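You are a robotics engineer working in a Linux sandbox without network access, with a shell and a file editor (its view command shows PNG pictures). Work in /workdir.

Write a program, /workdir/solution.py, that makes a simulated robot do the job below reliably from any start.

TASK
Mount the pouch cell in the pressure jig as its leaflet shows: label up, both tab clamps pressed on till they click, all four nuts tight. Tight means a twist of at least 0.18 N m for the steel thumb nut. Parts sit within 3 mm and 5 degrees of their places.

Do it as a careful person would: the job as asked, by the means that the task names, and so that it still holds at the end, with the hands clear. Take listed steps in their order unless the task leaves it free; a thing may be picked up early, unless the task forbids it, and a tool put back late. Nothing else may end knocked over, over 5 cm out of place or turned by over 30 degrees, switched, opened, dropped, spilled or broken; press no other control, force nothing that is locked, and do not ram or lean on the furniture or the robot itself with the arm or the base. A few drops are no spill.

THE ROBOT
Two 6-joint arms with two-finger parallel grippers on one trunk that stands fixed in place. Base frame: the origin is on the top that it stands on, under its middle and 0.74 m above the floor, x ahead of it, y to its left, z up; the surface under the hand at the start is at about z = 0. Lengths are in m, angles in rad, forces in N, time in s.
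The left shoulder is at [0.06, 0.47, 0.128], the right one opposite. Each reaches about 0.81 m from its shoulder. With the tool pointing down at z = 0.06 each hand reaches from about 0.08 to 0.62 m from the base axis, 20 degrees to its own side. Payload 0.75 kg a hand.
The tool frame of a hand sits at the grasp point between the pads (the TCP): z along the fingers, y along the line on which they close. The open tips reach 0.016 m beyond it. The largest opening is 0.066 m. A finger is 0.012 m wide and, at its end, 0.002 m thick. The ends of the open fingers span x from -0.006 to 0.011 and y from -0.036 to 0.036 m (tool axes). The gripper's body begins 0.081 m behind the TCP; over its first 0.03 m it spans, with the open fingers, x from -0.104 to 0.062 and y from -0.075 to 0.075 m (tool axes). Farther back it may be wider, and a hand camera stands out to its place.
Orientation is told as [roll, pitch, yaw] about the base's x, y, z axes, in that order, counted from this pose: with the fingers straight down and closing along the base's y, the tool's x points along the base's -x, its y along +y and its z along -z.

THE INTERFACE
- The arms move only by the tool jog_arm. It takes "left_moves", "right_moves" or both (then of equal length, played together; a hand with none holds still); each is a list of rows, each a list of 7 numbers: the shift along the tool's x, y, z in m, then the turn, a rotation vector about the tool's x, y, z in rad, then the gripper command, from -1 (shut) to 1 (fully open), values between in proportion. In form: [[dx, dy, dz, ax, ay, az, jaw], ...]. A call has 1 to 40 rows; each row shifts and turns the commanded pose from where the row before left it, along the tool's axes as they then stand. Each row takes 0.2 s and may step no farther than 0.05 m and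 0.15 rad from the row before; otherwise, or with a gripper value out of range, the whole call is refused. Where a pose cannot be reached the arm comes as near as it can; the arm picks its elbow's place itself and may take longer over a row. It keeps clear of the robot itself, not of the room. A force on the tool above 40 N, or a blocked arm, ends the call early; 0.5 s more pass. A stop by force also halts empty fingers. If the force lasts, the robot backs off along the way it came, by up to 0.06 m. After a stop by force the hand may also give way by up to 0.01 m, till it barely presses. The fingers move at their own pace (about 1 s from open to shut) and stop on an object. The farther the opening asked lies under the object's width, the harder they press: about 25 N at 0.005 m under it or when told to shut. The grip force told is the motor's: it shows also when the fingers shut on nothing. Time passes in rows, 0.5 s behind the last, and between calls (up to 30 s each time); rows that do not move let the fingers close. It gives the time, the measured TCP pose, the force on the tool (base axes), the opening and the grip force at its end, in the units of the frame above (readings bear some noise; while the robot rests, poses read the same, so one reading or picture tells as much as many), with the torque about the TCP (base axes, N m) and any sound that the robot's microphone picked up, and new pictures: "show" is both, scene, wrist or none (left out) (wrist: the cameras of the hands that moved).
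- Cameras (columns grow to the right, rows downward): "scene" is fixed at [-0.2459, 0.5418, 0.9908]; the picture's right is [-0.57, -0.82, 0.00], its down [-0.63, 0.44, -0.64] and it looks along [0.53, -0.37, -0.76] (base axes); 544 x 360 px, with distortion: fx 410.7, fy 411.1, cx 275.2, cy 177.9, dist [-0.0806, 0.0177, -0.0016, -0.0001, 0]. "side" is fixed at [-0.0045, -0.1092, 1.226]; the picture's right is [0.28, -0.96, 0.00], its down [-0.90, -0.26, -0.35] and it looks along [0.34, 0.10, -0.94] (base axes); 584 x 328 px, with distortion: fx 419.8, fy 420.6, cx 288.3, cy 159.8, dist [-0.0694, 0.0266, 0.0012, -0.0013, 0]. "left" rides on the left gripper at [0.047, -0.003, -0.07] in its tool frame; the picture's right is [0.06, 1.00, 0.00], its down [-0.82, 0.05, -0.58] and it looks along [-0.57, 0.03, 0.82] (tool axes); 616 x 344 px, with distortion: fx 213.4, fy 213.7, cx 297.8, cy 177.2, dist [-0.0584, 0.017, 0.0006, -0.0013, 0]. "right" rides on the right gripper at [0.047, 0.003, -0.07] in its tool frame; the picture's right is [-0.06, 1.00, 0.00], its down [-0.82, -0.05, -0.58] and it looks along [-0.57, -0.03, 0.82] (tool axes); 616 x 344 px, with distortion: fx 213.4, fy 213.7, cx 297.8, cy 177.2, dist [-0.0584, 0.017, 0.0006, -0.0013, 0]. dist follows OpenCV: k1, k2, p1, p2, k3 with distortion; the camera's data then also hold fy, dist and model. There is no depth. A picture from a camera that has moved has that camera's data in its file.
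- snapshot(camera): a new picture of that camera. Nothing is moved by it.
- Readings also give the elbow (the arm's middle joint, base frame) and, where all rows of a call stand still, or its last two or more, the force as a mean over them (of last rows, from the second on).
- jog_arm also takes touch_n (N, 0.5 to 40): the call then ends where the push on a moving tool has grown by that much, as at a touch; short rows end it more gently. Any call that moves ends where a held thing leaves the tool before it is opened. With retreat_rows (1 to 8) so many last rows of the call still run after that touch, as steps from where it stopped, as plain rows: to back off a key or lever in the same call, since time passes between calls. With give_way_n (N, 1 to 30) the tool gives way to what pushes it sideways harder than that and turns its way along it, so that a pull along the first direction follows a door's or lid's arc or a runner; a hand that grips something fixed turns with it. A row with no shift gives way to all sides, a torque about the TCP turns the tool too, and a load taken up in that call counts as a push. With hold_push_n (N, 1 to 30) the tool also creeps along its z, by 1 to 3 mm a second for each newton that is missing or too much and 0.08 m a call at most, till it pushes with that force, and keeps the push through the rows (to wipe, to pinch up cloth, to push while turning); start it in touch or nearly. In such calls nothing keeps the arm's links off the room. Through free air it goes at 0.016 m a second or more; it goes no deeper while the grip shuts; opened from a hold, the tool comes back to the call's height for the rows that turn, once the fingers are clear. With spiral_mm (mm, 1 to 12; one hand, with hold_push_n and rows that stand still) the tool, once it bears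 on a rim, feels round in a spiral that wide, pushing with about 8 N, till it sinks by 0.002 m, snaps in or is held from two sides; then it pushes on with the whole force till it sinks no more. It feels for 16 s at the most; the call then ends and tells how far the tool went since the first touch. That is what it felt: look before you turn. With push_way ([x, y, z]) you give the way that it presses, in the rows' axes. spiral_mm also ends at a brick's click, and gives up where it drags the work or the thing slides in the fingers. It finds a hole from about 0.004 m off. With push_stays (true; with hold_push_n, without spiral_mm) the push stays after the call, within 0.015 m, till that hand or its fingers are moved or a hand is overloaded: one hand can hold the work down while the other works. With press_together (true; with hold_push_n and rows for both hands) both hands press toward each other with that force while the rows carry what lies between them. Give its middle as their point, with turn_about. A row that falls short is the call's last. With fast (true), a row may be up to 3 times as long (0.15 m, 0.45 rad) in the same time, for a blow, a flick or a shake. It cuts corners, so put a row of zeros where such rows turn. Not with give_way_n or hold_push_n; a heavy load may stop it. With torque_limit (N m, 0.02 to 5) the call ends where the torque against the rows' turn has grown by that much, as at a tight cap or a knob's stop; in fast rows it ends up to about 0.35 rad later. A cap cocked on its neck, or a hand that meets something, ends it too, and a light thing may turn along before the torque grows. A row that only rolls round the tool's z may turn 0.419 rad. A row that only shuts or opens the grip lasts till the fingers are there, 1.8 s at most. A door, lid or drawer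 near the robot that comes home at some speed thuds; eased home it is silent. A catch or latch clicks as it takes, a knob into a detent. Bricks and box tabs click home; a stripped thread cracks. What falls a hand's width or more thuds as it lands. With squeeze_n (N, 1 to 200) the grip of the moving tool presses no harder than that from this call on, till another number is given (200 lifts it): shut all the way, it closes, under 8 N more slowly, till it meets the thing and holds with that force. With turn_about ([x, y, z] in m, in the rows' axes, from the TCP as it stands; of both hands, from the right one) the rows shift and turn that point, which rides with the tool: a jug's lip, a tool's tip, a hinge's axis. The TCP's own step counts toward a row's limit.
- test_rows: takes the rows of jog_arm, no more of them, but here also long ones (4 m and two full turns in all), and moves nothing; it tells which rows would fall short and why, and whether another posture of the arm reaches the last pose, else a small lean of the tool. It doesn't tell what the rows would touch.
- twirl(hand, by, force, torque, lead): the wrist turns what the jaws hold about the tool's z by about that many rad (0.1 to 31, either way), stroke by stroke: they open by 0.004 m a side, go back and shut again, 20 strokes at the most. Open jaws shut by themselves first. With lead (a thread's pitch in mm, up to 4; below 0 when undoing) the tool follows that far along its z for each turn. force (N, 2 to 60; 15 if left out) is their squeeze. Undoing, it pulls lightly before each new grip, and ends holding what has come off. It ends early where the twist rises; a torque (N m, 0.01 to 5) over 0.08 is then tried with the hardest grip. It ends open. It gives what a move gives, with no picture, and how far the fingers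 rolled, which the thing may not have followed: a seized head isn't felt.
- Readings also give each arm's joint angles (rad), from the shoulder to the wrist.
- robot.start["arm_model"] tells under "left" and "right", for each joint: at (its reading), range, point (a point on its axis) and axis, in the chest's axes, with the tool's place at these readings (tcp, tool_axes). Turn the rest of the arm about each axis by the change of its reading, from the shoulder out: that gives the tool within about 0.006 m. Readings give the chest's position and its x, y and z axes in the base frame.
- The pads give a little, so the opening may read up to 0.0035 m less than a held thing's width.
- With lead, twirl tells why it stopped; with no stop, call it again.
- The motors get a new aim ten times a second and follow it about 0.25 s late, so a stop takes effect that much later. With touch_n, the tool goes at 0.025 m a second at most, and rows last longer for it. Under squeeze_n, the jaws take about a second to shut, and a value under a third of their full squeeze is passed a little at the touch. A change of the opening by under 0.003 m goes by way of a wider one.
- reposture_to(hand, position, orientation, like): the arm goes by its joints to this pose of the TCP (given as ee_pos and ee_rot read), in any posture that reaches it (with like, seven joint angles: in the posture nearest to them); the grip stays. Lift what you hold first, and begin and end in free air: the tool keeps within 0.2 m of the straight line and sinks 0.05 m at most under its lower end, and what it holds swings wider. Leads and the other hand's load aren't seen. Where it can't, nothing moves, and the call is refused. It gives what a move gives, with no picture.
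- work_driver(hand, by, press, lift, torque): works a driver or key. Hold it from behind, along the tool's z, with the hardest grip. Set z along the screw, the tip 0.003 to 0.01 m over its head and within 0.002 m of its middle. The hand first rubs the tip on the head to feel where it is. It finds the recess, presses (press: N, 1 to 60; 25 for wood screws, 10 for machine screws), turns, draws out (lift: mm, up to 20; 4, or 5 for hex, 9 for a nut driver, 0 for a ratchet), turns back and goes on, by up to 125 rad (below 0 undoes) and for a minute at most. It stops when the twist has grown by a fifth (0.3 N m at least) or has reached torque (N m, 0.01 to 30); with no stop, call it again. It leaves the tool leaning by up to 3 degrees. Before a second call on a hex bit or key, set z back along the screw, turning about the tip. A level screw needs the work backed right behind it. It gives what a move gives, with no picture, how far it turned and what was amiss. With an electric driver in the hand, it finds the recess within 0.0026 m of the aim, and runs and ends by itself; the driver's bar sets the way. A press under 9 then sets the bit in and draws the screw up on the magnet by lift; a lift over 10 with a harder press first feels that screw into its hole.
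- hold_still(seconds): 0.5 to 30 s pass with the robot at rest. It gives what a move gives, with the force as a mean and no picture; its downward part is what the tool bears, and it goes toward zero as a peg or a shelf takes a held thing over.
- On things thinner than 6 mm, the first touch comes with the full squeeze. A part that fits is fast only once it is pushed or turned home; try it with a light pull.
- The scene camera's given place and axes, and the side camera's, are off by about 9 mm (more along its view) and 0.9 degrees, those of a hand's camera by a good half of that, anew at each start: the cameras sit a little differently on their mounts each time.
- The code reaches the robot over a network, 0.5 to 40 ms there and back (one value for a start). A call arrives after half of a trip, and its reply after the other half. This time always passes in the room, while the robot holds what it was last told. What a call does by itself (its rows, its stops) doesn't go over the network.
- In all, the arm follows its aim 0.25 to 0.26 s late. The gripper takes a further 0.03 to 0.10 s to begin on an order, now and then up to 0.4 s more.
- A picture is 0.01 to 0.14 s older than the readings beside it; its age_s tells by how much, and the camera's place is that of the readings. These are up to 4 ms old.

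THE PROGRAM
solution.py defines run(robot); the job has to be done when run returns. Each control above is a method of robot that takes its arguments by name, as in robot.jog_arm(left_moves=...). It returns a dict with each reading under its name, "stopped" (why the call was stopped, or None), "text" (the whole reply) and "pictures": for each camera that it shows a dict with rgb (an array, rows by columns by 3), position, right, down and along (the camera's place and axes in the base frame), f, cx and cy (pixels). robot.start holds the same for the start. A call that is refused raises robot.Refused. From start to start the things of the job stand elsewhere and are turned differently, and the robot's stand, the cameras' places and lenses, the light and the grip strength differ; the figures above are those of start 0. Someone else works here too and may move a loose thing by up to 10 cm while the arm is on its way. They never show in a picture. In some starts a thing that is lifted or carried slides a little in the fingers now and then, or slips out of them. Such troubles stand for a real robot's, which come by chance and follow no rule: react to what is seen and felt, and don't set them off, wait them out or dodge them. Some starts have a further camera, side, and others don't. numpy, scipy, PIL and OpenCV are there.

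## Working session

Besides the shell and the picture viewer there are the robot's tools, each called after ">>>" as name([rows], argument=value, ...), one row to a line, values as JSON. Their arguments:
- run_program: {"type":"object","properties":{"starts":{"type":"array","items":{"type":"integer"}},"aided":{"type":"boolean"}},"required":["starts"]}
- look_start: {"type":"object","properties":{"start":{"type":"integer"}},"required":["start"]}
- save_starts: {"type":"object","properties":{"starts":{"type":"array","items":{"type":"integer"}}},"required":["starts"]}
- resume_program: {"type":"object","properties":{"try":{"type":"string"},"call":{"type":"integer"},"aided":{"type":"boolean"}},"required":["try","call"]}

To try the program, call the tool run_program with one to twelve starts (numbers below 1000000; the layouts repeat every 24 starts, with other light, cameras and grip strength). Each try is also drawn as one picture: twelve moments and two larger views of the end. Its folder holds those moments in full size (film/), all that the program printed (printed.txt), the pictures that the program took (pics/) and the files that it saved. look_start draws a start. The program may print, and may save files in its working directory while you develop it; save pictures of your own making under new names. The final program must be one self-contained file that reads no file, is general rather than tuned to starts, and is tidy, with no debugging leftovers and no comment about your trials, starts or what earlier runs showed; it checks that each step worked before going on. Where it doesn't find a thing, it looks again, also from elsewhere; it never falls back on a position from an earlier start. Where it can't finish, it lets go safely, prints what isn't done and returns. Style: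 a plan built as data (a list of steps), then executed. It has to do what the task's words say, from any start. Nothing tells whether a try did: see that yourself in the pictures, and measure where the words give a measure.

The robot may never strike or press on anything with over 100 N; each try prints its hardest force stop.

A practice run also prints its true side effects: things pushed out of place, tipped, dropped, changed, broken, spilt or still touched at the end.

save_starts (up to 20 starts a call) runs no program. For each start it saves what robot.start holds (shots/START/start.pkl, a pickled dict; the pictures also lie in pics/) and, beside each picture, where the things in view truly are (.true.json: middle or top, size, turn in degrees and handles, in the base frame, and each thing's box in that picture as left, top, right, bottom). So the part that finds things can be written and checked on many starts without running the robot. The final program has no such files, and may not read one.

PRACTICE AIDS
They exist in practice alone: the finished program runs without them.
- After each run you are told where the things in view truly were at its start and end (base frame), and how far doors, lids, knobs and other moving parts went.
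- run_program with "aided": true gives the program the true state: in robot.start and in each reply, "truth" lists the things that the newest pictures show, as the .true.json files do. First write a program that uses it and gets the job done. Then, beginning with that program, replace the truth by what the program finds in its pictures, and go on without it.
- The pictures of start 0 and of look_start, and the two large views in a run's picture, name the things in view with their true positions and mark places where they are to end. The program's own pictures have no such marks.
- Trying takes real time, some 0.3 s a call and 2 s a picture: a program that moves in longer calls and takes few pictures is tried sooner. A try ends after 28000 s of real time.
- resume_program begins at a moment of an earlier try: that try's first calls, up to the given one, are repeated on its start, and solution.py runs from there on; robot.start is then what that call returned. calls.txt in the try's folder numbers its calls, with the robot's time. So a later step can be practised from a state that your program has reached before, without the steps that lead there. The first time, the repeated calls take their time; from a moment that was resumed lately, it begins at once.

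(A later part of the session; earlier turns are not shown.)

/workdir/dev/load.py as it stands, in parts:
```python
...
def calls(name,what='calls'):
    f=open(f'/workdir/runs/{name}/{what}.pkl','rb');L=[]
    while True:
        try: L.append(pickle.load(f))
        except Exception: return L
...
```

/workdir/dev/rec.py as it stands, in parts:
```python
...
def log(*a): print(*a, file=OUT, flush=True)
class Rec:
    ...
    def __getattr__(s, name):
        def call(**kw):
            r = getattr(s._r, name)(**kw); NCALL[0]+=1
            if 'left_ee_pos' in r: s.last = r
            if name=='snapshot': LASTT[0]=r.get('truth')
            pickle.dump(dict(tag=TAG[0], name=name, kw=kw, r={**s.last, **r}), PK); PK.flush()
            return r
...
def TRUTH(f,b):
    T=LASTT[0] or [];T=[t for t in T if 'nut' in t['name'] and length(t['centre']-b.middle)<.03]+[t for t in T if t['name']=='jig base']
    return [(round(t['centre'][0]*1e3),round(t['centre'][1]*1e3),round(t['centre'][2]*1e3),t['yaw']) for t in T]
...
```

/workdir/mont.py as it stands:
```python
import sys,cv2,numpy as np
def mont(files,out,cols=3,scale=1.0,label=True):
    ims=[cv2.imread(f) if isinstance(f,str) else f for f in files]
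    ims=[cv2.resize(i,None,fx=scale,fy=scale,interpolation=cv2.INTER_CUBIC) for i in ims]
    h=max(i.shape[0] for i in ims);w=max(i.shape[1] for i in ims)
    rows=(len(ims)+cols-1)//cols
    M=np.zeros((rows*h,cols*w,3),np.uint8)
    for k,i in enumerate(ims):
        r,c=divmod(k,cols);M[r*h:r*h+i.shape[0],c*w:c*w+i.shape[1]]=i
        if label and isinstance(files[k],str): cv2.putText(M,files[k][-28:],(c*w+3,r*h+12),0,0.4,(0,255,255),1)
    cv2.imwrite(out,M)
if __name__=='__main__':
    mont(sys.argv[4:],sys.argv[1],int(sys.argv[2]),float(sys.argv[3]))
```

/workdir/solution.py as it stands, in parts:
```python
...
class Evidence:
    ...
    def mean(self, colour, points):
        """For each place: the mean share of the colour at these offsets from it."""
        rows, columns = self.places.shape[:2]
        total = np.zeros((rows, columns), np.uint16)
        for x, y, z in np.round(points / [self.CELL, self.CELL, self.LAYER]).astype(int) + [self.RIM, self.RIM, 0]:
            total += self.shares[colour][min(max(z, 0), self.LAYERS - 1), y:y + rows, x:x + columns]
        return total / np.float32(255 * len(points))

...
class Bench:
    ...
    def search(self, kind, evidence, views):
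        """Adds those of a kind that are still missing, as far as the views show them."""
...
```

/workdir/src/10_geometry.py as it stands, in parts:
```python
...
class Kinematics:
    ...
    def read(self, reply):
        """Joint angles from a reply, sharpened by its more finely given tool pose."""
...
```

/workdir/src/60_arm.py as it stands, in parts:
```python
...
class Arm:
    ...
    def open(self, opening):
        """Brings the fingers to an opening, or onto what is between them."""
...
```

```bash
cd /workdir && ls runs/033_start90 | grep -v state | head -20; cat dev/load.py; cat > dev/cr.py <<'E'
from load import *
import glob,re
# cr.py BATCH..: pads and cell in the jig's frame before the nuts and at the end
for d in sorted(sum([glob.glob('/workdir/runs/%s_*'%b) for b in sys.argv[1:]],[])):
    try: L=calls(d.split('/')[-1])
    except Exception: continue
    def st(sel):
        acc={}
        for c in sel:
            T=c['r'].get('truth') or []
            J=[t for t in T if t['name']=='jig base']
            if not J: continue
            a=np.radians(J[0]['yaw']);R=np.array([[np.cos(a),np.sin(a),0],[-np.sin(a),np.cos(a),0],[0,0,1]])
            acc.setdefault('jig',[]).append(np.r_[np.array(J[0]['centre'][:2])*1e3,J[0]['yaw']])
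            for t in T:
                p=R@(np.array(t['centre'])-J[0]['centre'])*1e3
                if 'pad' in t['name']: acc.setdefault('lo' if p[2]<-22 else 'up',[]).append(p-[0,22,0])
                elif 'cell' in t['name']: acc.setdefault('cell',[]).append(p)
        return ' '.join('%s %s'%(k,str(np.mean(acc[k],0).round(1).tolist()).replace(' ','')) for k in ('jig','lo','cell','up') if k in acc)
    S=[c for c in L if c['name']=='snapshot']
    A=[c for c in S if 'nut 1' in c['tag']][:12];B=[c for c in S if 'tighten' in c['tag'] or 'hold' in c['tag']][-12:]
    if A and B: print(d[14:],st(A),'\n      ->   ',st(B))
E
cd dev; python cr.py 033 032 031 030
```

```text
calls.pkl
calls.txt
dbg.pkl
film
film.png
log.txt
pics
printed.txt
shown.pkl
solution.py
import glob,pickle,sys,time,os
sys.path.insert(0,'/workdir')
for _f in sorted(glob.glob('/workdir/src/*.py')):
    exec(compile(open(_f).read(),_f,'exec'),globals())
from mont import mont
np.set_printoptions(precision=1,suppress=True,linewidth=190)
def load(name):
    L=pickle.load(open(f'/workdir/runs/{name}/log.pkl','rb'))
    rig=Rig(L[0]['r']); V=[]
    for l in L:
        if 'left' in l['r']['pictures']:
            v=View(rig,l['r']); v.tag=l['tag']; v.truth=l['r'].get('truth'); V.append(v)
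    return rig,V,L
def loadc(name,which=1):
    rig,V,L=load(name); rig.adopt(pickle.load(open(f'/workdir/v/cal_{name}.pkl','rb'))[which]); return rig,V,L
def tpose(t): return frame(t['centre'],about(2,t['yaw']*DEG))
def slab(v,pose,half,ppm,grid=10):
    """picture of the pose's xy plane; half=(hx,hy) mm"""
    w,h=int(2*half[0]*ppm),int(2*half[1]*ppm)
    A=np.array([[MM/ppm,0,-half[0]*MM],[0,-MM/ppm,half[1]*MM],[0,0,0],[0,0,1]])
    Hh=v.projection@pose@A
    im=cv2.warpPerspective(v.rgb[:,:,::-1],Hh,(w,h),flags=cv2.INTER_CUBIC|cv2.WARP_INVERSE_MAP)
    m=cv2.warpPerspective(v.open_pixels(),Hh,(w,h),flags=cv2.WARP_INVERSE_MAP)>0
    return im,m
def gridon(im,half,ppm,grid=10):
    im=np.ascontiguousarray(im.astype(np.uint8));o=im.copy()
    for a in range(-200,201,grid):
        x=int(round((a+half[0])*ppm));y=int(round((half[1]-a)*ppm))
        cv2.line(o,(x,0),(x,9999),(0,255,0),1);cv2.line(o,(0,y),(9999,y),(0,255,0),1)
    im=cv2.addWeighted(im,.75,o,.25,0)
    for a in range(-200,201,grid):
        x=int(round((a+half[0])*ppm));y=int(round((half[1]-a)*ppm))
        cv2.putText(im,str(a),(x,10),0,.35,(0,255,255));cv2.putText(im,str(a),(0,y),0,.35,(0,255,255))
    return im
def medslab(V,pose,half,ppm):
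    S=[slab(v,pose,half,ppm) for v in V]
    return gridon(sum(i*m[...,None].astype(float) for i,m in S)/np.maximum(sum(m[...,None].astype(float) for i,m in S),1),half,ppm)
def draw(v,items,scale=3,crop=True,blockers=(),size=None):
    im=cv2.resize(v.rgb[:,:,::-1],None,fx=scale,fy=scale,interpolation=cv2.INTER_CUBIC);allp=[]
    for sh,P in items:
        pts=carry(P,sh.outline(carry(inverse(P),v.camera[:3,3])))
        px,seen=in_sight(v,pts,[*items,*blockers]);allp+=list(px[seen])
        for u in px[seen]: cv2.circle(im,tuple(int(a) for a in np.round(((u+.5)*scale-.5)*16)),12,(0,255,0),-1,cv2.LINE_AA,4)
    if crop and allp:
        a=np.array(allp);c=(a.min(0)+a.max(0))/2;r=(a.max(0)-a.min(0)).max()/2+8
        im=cv2.getRectSubPix(im,(int(2*r*scale),)*2,tuple(c*scale))
    if size: im=cv2.resize(im,(size,size),interpolation=cv2.INTER_AREA)
    return im
def fitdims(make,dims,cases,fixed=(),rounds=(3,2,2,2,2),sd=2.):
    """cases: list of [pose,views]; joint fit of poses and dimensions"""
    keys=[k for k in dims if k not in fixed];dims=dict(dims);n=len(keys)
    for reach in rounds:
        mk=lambda d,v:make(**d,**({'w':v.opening/MM} if 'w' in make.__code__.co_varnames[:make.__code__.co_argcount] else {}))
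        A=[];O=[];W=[];cache={}
        for ci,(P,views) in enumerate(cases):
            for v in views:
                key=round(v.opening,4) if 'w' in make.__code__.co_varnames[:make.__code__.co_argcount] else 0
                if key not in cache: cache[key]=(mk(dims,v),[mk({**dims,k:dims[k]+1e-5},v) for k in keys])
                sh,sh2=cache[key]
                s,o,w,seen=find_edges(v,sh,P,[],reach);eye=carry(inverse(P),v.camera[:3,3])
                a=np.zeros((len(s),n+6*len(cases)));a[:,n+6*ci:n+6*ci+6]=s;o0=sh.outline(eye)
                for j,t in enumerate(sh2): a[:,j]=(((t.outline(eye)-o0)[seen]@P[:3,:3].T)*s[:,:3]).sum(1)/1e-5
                A.append(a);O.append(o);W.append(w)
        A,O,W=map(np.vstack,(A,O,W));x=np.zeros(A.shape[1]);pr=np.diag(np.r_[[sd**-2]*n,([1e4]*3+[100]*3)*len(cases)])
        for width in np.geomspace(reach/2,.5,10):
            sh_=W*np.exp(-.5*((O-(A@x)[:,None])/width)**2);t=sh_.sum(1)+1e-9;B=A.T*t/(t+.2)/(2*width)**2
            x=np.linalg.solve(B@A+pr,B@((sh_*O).sum(1)/t))
        for j,k in enumerate(keys): dims[k]+=x[j]
        for ci,c in enumerate(cases):
            d=x[n+6*ci:n+6*ci+6];c[0]=frame(c[0][:3,3]+d[:3],rot(d[3:])@c[0][:3,:3])
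    e=np.sqrt(np.diag(np.linalg.inv(B@A+pr)))
    print(' '.join(f'{k}={dims[k]:.2f}({e[j]:.2f})' for j,k in enumerate(keys)))
    return dims
def calls(name,what='calls'):
    f=open(f'/workdir/runs/{name}/{what}.pkl','rb');L=[]
    while True:
        try: L.append(pickle.load(f))
        except Exception: return L
def load(name):
    L=pickle.load(open(f'/workdir/runs/{name}/log.pkl','rb')) if name<'008' else calls(name)
    rig=Rig(L[0]['r']); V=[]
    for i,l in enumerate(L):
        if 'left' in l['r']['pictures']:
            v=View(rig,l['r']); v.tag=l['tag']; v.call=i; v.truth=l['r'].get('truth'); V.append(v)
    return rig,V,L
def loadc(name,which=1):
    rig,V,L=load(name);f=f'/workdir/v/cal_{name}.pkl'
    if not os.path.exists(f):
        rig.calibrate([v for v in V if v.tag=='survey']);pickle.dump((rig.errors,rig.errors),open(f,'wb'))
    rig.adopt(pickle.load(open(f,'rb'))[which]); return rig,V,L

def loadc(name,which=1):
    rig,V,L=load(name);f=f'/workdir/v/cal_{name}.pkl';S=[v for v in V if v.tag=='survey'];rig.balance(S)
    if not os.path.exists(f):
        calibrate(rig,S,match_features(S));pickle.dump((rig.errors,rig.errors),open(f,'wb'))
    rig.adopt(pickle.load(open(f,'rb'))[which]);[v.place() for v in V]; return rig,V,L
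030_start2 jig [297.0,210.2,-90.0] cell [0.2,4.7,-21.2] 
      ->    jig [297.0,210.7,-90.0] cell [0.7,4.1,-22.0]
031_start54 jig [271.0,173.0,-89.0] lo [0.4,0.7,-30.0] cell [1.1,4.0,-21.0] up [1.4,-0.0,-12.0] 
      ->    jig [269.6,174.4,-91.4] lo [0.9,0.0,-30.1] cell [0.9,4.4,-21.0] up [0.7,0.5,-13.0]
031_start55 jig [297.0,210.0,-90.0] lo [0.0,0.0,-30.0] cell [1.0,4.0,-21.0] up [-0.3,0.0,-12.0] 
      ->    jig [296.6,210.4,-91.4] lo [0.5,0.0,-30.0] cell [0.9,4.0,-21.0] up [-0.5,-0.0,-12.0]
031_start56 jig [195.8,198.0,-3.2] lo [1.8,0.1,-30.0] cell [0.7,4.0,-21.0] up [0.9,0.1,-12.0] 
      ->    jig [193.6,197.5,-4.4] lo [1.3,0.2,-30.0] cell [0.7,4.0,-21.0] up [1.3,0.2,-12.0]
031_start59 jig [295.2,195.0,96.0] lo [-0.7,0.4,-30.0] cell [-0.7,3.3,-21.0] up [0.3,0.3,-12.0] 
      ->    jig [295.3,195.0,95.3] lo [0.2,0.9,-30.0] cell [-0.6,3.9,-21.0] up [0.1,0.9,-12.3]
031_start69 jig [201.0,203.0,-12.0] lo [1.3,0.8,-29.0] cell [0.1,4.1,-20.0] up [0.1,1.5,-11.0] 
      ->    jig [199.0,202.0,-12.0] lo [2.2,1.0,-29.8] cell [1.1,4.3,-21.0] up [1.1,1.7,-12.0]
033_start72 jig [306.0,212.0,14.0] lo [0.5,0.6,-30.0] cell [-0.0,4.1,-21.0] up [0.5,0.6,-12.0] 
      ->    jig [306.0,213.0,14.0] lo [0.5,0.6,-30.0] cell [-0.0,4.1,-21.0] up [0.5,0.6,-12.0]
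033_start73 jig [231.0,228.0,-142.0] lo [-0.6,0.0,-30.0] cell [-0.5,4.2,-21.0] up [-0.7,1.4,-12.0] 
      ->    jig [231.0,227.0,-143.0] lo [-1.0,0.0,-31.0] cell [-0.6,4.2,-22.0] up [-1.1,1.4,-13.0]
033_start74 jig [298.0,210.0,-90.0] lo [0.0,-1.0,-30.0] cell [0.6,3.0,-21.0] up [0.0,1.0,-12.0] 
      ->    jig [298.0,210.0,-90.8] lo [-0.3,-0.0,-31.0] cell [0.3,4.0,-22.0] up [0.2,1.0,-13.0]
033_start75 jig [288.0,202.0,-180.0] lo [0.0,1.0,-30.0] cell [0.0,3.6,-21.0] up [-1.0,0.0,-12.0] 
      ->    jig [288.0,202.3,179.7] lo [0.9,0.3,-31.0] cell [-0.0,3.3,-22.0] up [-0.1,0.3,-13.0]
033_start82 jig [298.0,210.0,-90.0] lo [0.0,0.0,-30.0] cell [0.0,4.0,-21.0] up [0.0,0.0,-12.0] 
      ->    jig [298.0,211.0,-90.0] lo [1.0,0.0,-30.0] cell [0.0,4.0,-21.0] up [1.0,0.0,-12.0]
033_start84 jig [346.0,228.0,8.0] lo [0.1,0.2,-30.0] cell [0.7,5.0,-21.0] up [0.2,1.2,-12.0] 
      ->    jig [346.0,228.0,7.0] lo [0.7,0.1,-31.0] cell [0.6,5.0,-22.0] up [-0.2,1.2,-13.0]
033_start86 jig [315.0,244.0,-92.0] lo [0.3,-1.0,-30.0] cell [0.9,3.0,-21.0] up [0.3,-1.0,-12.0] 
      ->    jig [298.0,267.5,-116.8] lo [-0.3,-0.3,-31.0] cell [0.2,3.7,-22.0] up [-0.6,0.1,-13.0]
033_start88 jig [298.0,210.0,-90.0] lo [0.0,0.0,-30.0] cell [0.0,4.0,-21.0] up [0.0,-1.0,-12.0] 
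      ->    jig [297.0,211.7,-90.0] lo [-0.3,0.0,-31.0] cell [-0.3,4.0,-22.0] up [0.7,0.0,-13.0]
033_start89 jig [285.0,233.1,-79.0] lo [0.4,0.3,-30.0] cell [-0.1,4.1,-21.0] up [0.4,0.3,-12.0] 
      ->    jig [284.0,235.0,-80.0] lo [0.9,0.2,-30.0] cell [-0.3,4.1,-21.0] up [0.9,0.2,-12.0]
033_start90 jig [298.0,210.0,-90.0] lo [0.0,0.0,-31.0] cell [0.0,3.0,-23.0] up [-1.0,0.0,-14.0] 
      ->    jig [297.0,210.0,-90.7] lo [-0.3,5.0,-31.0] cell [-0.1,5.0,-23.0] up [-1.3,-0.0,-13.0]
033_start91 jig [304.0,207.0,87.0] lo [-0.2,1.0,-30.0] cell [-0.3,5.0,-21.0] up [-0.3,1.0,-12.0] 
      ->    jig [300.3,209.7,83.0] lo [-0.6,-0.6,-31.0] cell [-0.3,5.0,-22.0] up [-0.7,0.4,-13.0]
033_start92 jig [154.0,190.0,11.0] lo [0.0,0.4,-30.0] cell [-0.0,5.0,-21.0] up [0.5,1.3,-13.0] 
      ->    jig [153.0,194.0,9.0] lo [0.5,0.2,-30.0] cell [-0.4,4.1,-21.0] up [0.2,0.4,-13.0]
```

```bash
cd /workdir/dev && python - <<'E'
from load import *
import glob,json
for r in ['033_start90','033_start88']:
    L=calls(r);seen={}
    for c in L[:45]:
        for t in c['r'].get('truth') or []:
            seen.setdefault(t['name'],t)
    print(r)
    for k,t in seen.items(): print('  ',k,{a:(np.round(np.array(b)*1e3,1).tolist() if a in('centre','size') else b) for a,b in t.items() if a in('centre','size','yaw')})
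E
ls -d ../runs/*start42 ../runs/*start18 ../runs/*start66 2>/dev/null; sed -n '/lay in the lower/,/red clamp/p' ../runs/033_start90/log.txt | cut -c1-160
```

```text
033_start90
   jig base {'centre': [298.0, 210.0, 56.0], 'size': [130.0, 135.0, 99.0], 'yaw': -90.0}
   silicone pad {'centre': [188.0, 411.0, 7.0], 'size': [50.0, 60.0, 8.0], 'yaw': -91.0}
   pouch cell {'centre': [348.0, 366.0, 11.0], 'size': [50.0, 96.0, 10.0], 'yaw': 13.0}
   pressure plate {'centre': [495.0, 350.0, 20.0], 'size': [124.0, 84.0, 27.0], 'yaw': -111.0}
   black top plate {'centre': [475.0, 74.0, 21.0], 'size': [124.0, 84.0, 30.0], 'yaw': 102.0}
   blue spring {'centre': [191.0, -73.0, 15.0], 'size': [16.0, 16.0, 30.0], 'yaw': -123.0}
   black tab clamp {'centre': [263.0, 117.0, 16.0], 'size': [19.0, 27.0, 27.0], 'yaw': -37.0}
   red tab clamp {'centre': [195.0, 297.0, 10.0], 'size': [19.0, 27.0, 27.0], 'yaw': 177.0}
   steel thumb nut {'centre': [193.0, 346.0, 7.0], 'size': [28.0, 28.0, 14.0], 'yaw': 71.0}
   grey t-shirt {'centre': [370.0, -468.0, 30.0]}
   pressure jig leaflet {'centre': [690.0, 260.0, 133.0], 'size': [420.0, 193.0, 265.0], 'yaw': -90.0}
   jig kit board {'centre': [375.0, 210.0, 10.0], 'size': [580.0, 330.0, 20.0], 'yaw': -90.0}
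   folded blue t-shirt {'centre': [339.0, 681.0, 29.0], 'size': [286.0, 372.0, 20.0], 'yaw': -89.0}
   teal t-shirt {'centre': [351.0, -265.0, 31.0]}
033_start88
   jig base {'centre': [297.0, 210.0, 56.0], 'size': [130.0, 135.0, 99.0], 'yaw': -90.0}
   silicone pad {'centre': [142.0, 209.0, 4.0], 'size': [50.0, 60.0, 8.0], 'yaw': 24.0}
   pouch cell {'centre': [379.0, 395.0, 11.0], 'size': [50.0, 96.0, 10.0], 'yaw': -90.0}
   pressure plate {'centre': [477.0, 289.0, 20.0], 'size': [124.0, 84.0, 27.0], 'yaw': -18.0}
   black top plate {'centre': [494.0, 142.0, 21.0], 'size': [124.0, 84.0, 30.0], 'yaw': -7.0}
   blue spring {'centre': [215.0, 35.0, 21.0], 'size': [16.0, 16.0, 30.0], 'yaw': -87.0}
   black tab clamp {'centre': [440.0, -83.0, 12.0], 'size': [19.0, 27.0, 27.0], 'yaw': 161.0}
   red tab clamp {'centre': [278.0, 378.0, 16.0], 'size': [19.0, 27.0, 27.0], 'yaw': 132.0}
   steel thumb nut {'centre': [277.0, 53.0, 13.0], 'size': [28.0, 28.0, 14.0], 'yaw': 25.0}
../runs/008_start42
../runs/013_start18
../runs/016_start18
== lay in the lower pad [43] 73.1 23:10
 inspect silicone pad [271.9 455.8  10.3] moved [ 0.1  0.1 -0.2] lean 0 score 0.62
 plan 0.6 None
  confirm [ 0.2 -0.1  0.1] 0.66
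  confirm [ 0.3  0.1 -0.1] 0.70
   settle 0.7 [-0.1  0.4 -0.4] bias [-1.2 -0.  -0.1]
  closed 49.0 31.9N
  hold [-0.2 -0.2 -0. ] [-0.2  0.1  0.2] 0.73/0.73 n1 open 49.0 [58]
  hold [-0.1  0.  -0.1] [ 0.1  0.2 -0.1] 0.72/0.72 n1 open 49.0 [60]
  bare 0.38
  jig [-0.  -0.3 -0. ] [0.  0.  0.1] 0.64 0.64 0.64
  hold [0. 0. 0.] [-0.  -0.3  0.1] 0.75/0.75 n1 open 49.0 [62]
   settle 0.8 [-0.1  0.   0.1] bias [-0.6  0.6 -1.1]
   laid [-0.3  0.1  0.9] [-2.6, 1.7, -2.4]
  jig [ 0.  -0.1  0. ] [-0. -0.  0.] 0.57 0.57 0.57
 VERIFY 1 [ 0.5  0.1 -0.6] [-0.2  0.4 -0.8] 0.66 [70]
== lay in the cell, label up [70] 113.9 23:11
 inspect pouch cell [350.1 389.7  10.8] moved [ 0.2 -0.4 -0.1] lean 1 score 0.57
 plan 0.6 None
  confirm [ 0.1  0.4 -0.3] 0.48
  confirm [ 0.2  0.2 -0.2] 0.43
   settle 0.7 [-0.  -0.2  0.5] bias [ 0.1  0.1 -0.6]
  closed 49.1 31.0N
  hold [ 0.8  0.  -0.4] [ 0.2 -0.6 -0.2] 0.50/0.50 n20 open 49.1 [85]
  hold [-0.5 -0.3  0.6] [0.1 0.1 0.4] 0.52/0.52 n20 open 49.1 [87]
  bare 0.38
  jig [ 0. -0. -0.] [-0.   0.  -0.1] 0.44 0.44 0.44
  hold [-0.1  0.1 -0.1] [0.1 0.  0.1] 0.50/0.50 n20 open 49.1 [89]
   settle 0.6 [-0.2 -0.2  0.7] bias [ 0.3  0.2 -0.8]
   laid [ 0.  -0.2  0.3] [0.1, 0.4, -2.1]
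  jig [-0.1  0.  -0. ] [-0. -0.  0.] 0.44 0.44 0.44
 VERIFY 1 [ 0.4 -0.1 -3.1] [ 1.2  0.4 -0.4] 0.55 [95]
== press on the red clamp [95] 152.8 23:11
```

```bash
cd /workdir && for d in runs/02[0-9]_* runs/03*; do l=$(sed -n '/lay in the cell/,/red clamp/p' $d/log.txt 2>/dev/null| grep VERIFY | tail -1 | cut -c9-60); u=$(sed -n '/lay in the upper/,/pressure/p' $d/log.txt 2>/dev/null| grep VERIFY | tail -1 | cut -c9-60);  [ -n "$l" ] && echo "${d:5} $l | $u"; done | sed 's/  */ /g; s/\[[0-9]*\]//g'
```

```text
025_start1 1 [-0.9 0.6 -1.3] [ 2. -0.3 0.1] 0.59  | 
025_start12 1 [ 0.7 -0.7 -2. ] [-2.3 0.2 -0.2] 0.50  | 
025_start2 1 [ 0.5 0.3 -1. ] [0.9 0.4 0.2] 0.54  | 1 [-0.4 0. -0.6] [-0.8 -0.3 0.2] 0.69 
025_start3 1 [-0.1 0.3 -1.7] [ 2. -0.5 -0. ] 0.53  | 1 [-0.5 0.1 -0.7] [-1.1 -0.6 0. ] 0.65 
025_start9 1 [ 0.3 -0.3 0. ] [-0.3 2.4 -0.9] 0.28  | 
031_start52 1 [-0.7 0.5 -0.8] [-1. 2.7 0.5] 0.58  | 
031_start54 1 [ 0.2 0.5 -1.6] [0.7 1.1 0.6] 0.57  | 1 [ 0.5 -0. -0.5] [ 0.4 -0. 0. ] 0.64 
031_start55 1 [ 0.6 0.2 -2.1] [ 1.7 -0.6 -0.2] 0.58  | 1 [ 0.8 -0. -1.7] [-2. -0.1 0. ] 0.75 
031_start56 1 [-0.8 -0.9 -1.4] [-1.3 -0.8 0.4] 0.44  | 
031_start57 3 [-0.1 0.1 0.1] [-0.5 2.4 -0.2] 0.35  | 1 [-0.6 -0.4 -0.7] [-0.4 0.3 0.1] 0.65 
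031_start59 1 [-0.8 0.1 -1.4] [ 0.5 -1.2 0.1] 0.42  | 1 [-0.3 -0.2 -1. ] [2.2 0.8 0.2] 0.70 
031_start61 3 [ 0.3 -1. -0.5] [-1.7 2.8 0.4] 0.44  | 
031_start63 1 [ 0.1 0.5 -1.3] [0.9 0.5 0.7] 0.59  | 
031_start69 1 [ 0.3 -0.3 -2.4] [-0.2 -1.5 -0.2] 0.54  | 1 [ 0.2 0.2 -1.9] [-1.5 -0. 0.3] 0.83 
031_start70 3 [-0.7 -0.3 0.3] [-1.8 -2.4 1.2] 0.47  | 1 [-0.3 0.4 -0.6] [-1.1 0. 0.2] 0.78 
031_start71 1 [ 0.4 1.1 -1.6] [ 0.9 -0.2 0.4] 0.54  | 
033_start72 1 [ 0.5 -1. -2. ] [-1.4 -0.5 0.5] 0.55  | 1 [0.2 0.2 0. ] [-0.2 -0.3 -0.3] 0.77 
033_start73 1 [-0.6 0.1 -0.8] [ 0.9 -0.8 -0.2] 0.52  | 1 [ 0.6 -0.5 0.3] [-1.4 0.8 0.1] 0.60 
033_start74 1 [ 0.4 0.4 -2.4] [ 2.9 -1.1 0.1] 0.53  | 1 [-0.3 -0.5 0.6] [-2.8 -0. 0.1] 0.43 
033_start75 1 [-0.6 -0.1 -1.7] [ 0.2 0.2 -0.1] 0.60  | 1 [ 0.4 -0. -0.7] [-1.5 0. 0. ] 0.82 
033_start82 1 [ 0.2 -0.1 -1.3] [ 0.1 -2.5 -0.5] 0.54  | 1 [-0.5 0. -0.5] [0.2 0.4 0. ] 0.70 
033_start84 1 [ 0.5 -0.3 -1.1] [-2.2 0.1 0. ] 0.48  | 1 [ 0.1 0.2 -1.3] [-2.3 -0.1 0. ] 0.74 
033_start86 1 [ 0.2 0.1 -1.5] [ 0.9 -1.4 0.1] 0.52  | 1 [ 0.5 0.3 -0.6] [-1.4 0.1 -0. ] 0.72 
033_start88 1 [-0.3 0.4 -2.1] [ 2.1 -1.1 -0. ] 0.56  | 1 [ 0.4 0.3 -1.1] [-1.5 -0.3 0.2] 0.76 
033_start89 1 [ 0.1 -0.1 -1.5] [ 0.4 -2.6 -0.2] 0.57  | 1 [-0.1 0. -1.2] [-1.8 -0.8 -0. ] 0.78 
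033_start90 1 [ 0.4 -0.1 -3.1] [ 1.2 0.4 -0.4] 0.55  | 1 [ 0.6 -0. -1.9] [-0.9 0.3 -0.2] 0.68 
033_start91 1 [-0.5 -0.5 -2.3] [-2.1 0.5 -0.2] 0.59  | 1 [-0.3 -0.6 -0.8] [-0.9 0.6 0.1] 0.67 
033_start92 1 [ 0.5 -0.5 -1.9] [-1.2 0.9 -0.1] 0.56  | 1 [ 0.6 0.1 -0.7] [-1.2 0.4 -0.2] 0.77 
```

```bash
cd /workdir/dev && cat pv.py sh.py; python - <<'E'
from load import *
ims=[]
for r,cs in (('033_start90',(70,95,122,219)),('033_start82',None)):
    L=calls(r)
    if cs is None:
        import re
        t=open('/workdir/runs/%s/log.txt'%r).read();cs=[int(re.search('== '+k+r'.*?\[(\d+)\]',t)[1]) for k in ('lay in the cell','press on the red','press on the black','put on the pressure')]
    for c in cs:
        im=L[c]['r']['pictures']['left']['rgb'][:,:,::-1];ims.append(cv2.resize(im[0:260,170:430],None,fx=1.8,fy=1.8,interpolation=cv2.INTER_CUBIC))
cv2.imwrite('../v/a.png',np.vstack([np.hstack(ims[:4]),np.hstack(ims[4:])]))
E
```

```text
from load import *
# pv.py run calls... : raw pictures
L=calls(sys.argv[1]);ims=[]
for i in map(int,sys.argv[2:]):
    while L[i]['name']!='snapshot': i+=1
    im=np.ascontiguousarray(L[i]['r']['pictures']['left']['rgb'][:,:,::-1]);cv2.putText(im,str(i),(2,12),0,.5,(0,255,255));ims.append(im)
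mont(ims,'v/a.png',2)
from load import *
# sh.py run [tag substring | from-to calls] [size] [full]
KN={k.name:k for k in KINDS+[MAT]}
def dbg(n):
    D=pickle.load(open(glob.glob(f'runs/{n}/state*.pkl')[0],'rb'));D['SH']=calls(n,'shown');st=pickle.load(open(f'runs/{n}/calls.pkl','rb'))['r'];rig=Rig(st);rig.adopt(D['errors']);rig.stand=D['stand'];rig.gains=D['gains'];S=[]
    for c,tag,rgb,q,op,B in D['SH']:
        v=View.__new__(View);v.rig,v.q,v.opening,v.rgb=rig,q,op,cv2.imdecode(rgb,1);v.place();v.call=c;v.tag=tag;v.items=[(KN[a].shape,P) for a,P in B];v.names=[a for a,P in B];S.append(v)
    return rig,S,D
if __name__=='__main__':
    ims=[];size=int(sys.argv[3]) if len(sys.argv)>3 else 150;full=len(sys.argv)>4
    for n in sys.argv[1].split(','):
      rig,S,D=dbg(n);a=sys.argv[2] if len(sys.argv)>2 else ''
      for v in S:
        if (int(a.split('-')[0])<=v.call<=int(a.split('-')[1]) if '-' in a else a in v.tag):
            im=draw(v,v.items,1,False) if full else draw(v,v.items,3,size=size);cv2.putText(im,str(v.call),(2,12),0,.4,(0,255,255));ims.append(im)
    mont(ims,'v/a.png',2 if full else 1500//size)
```

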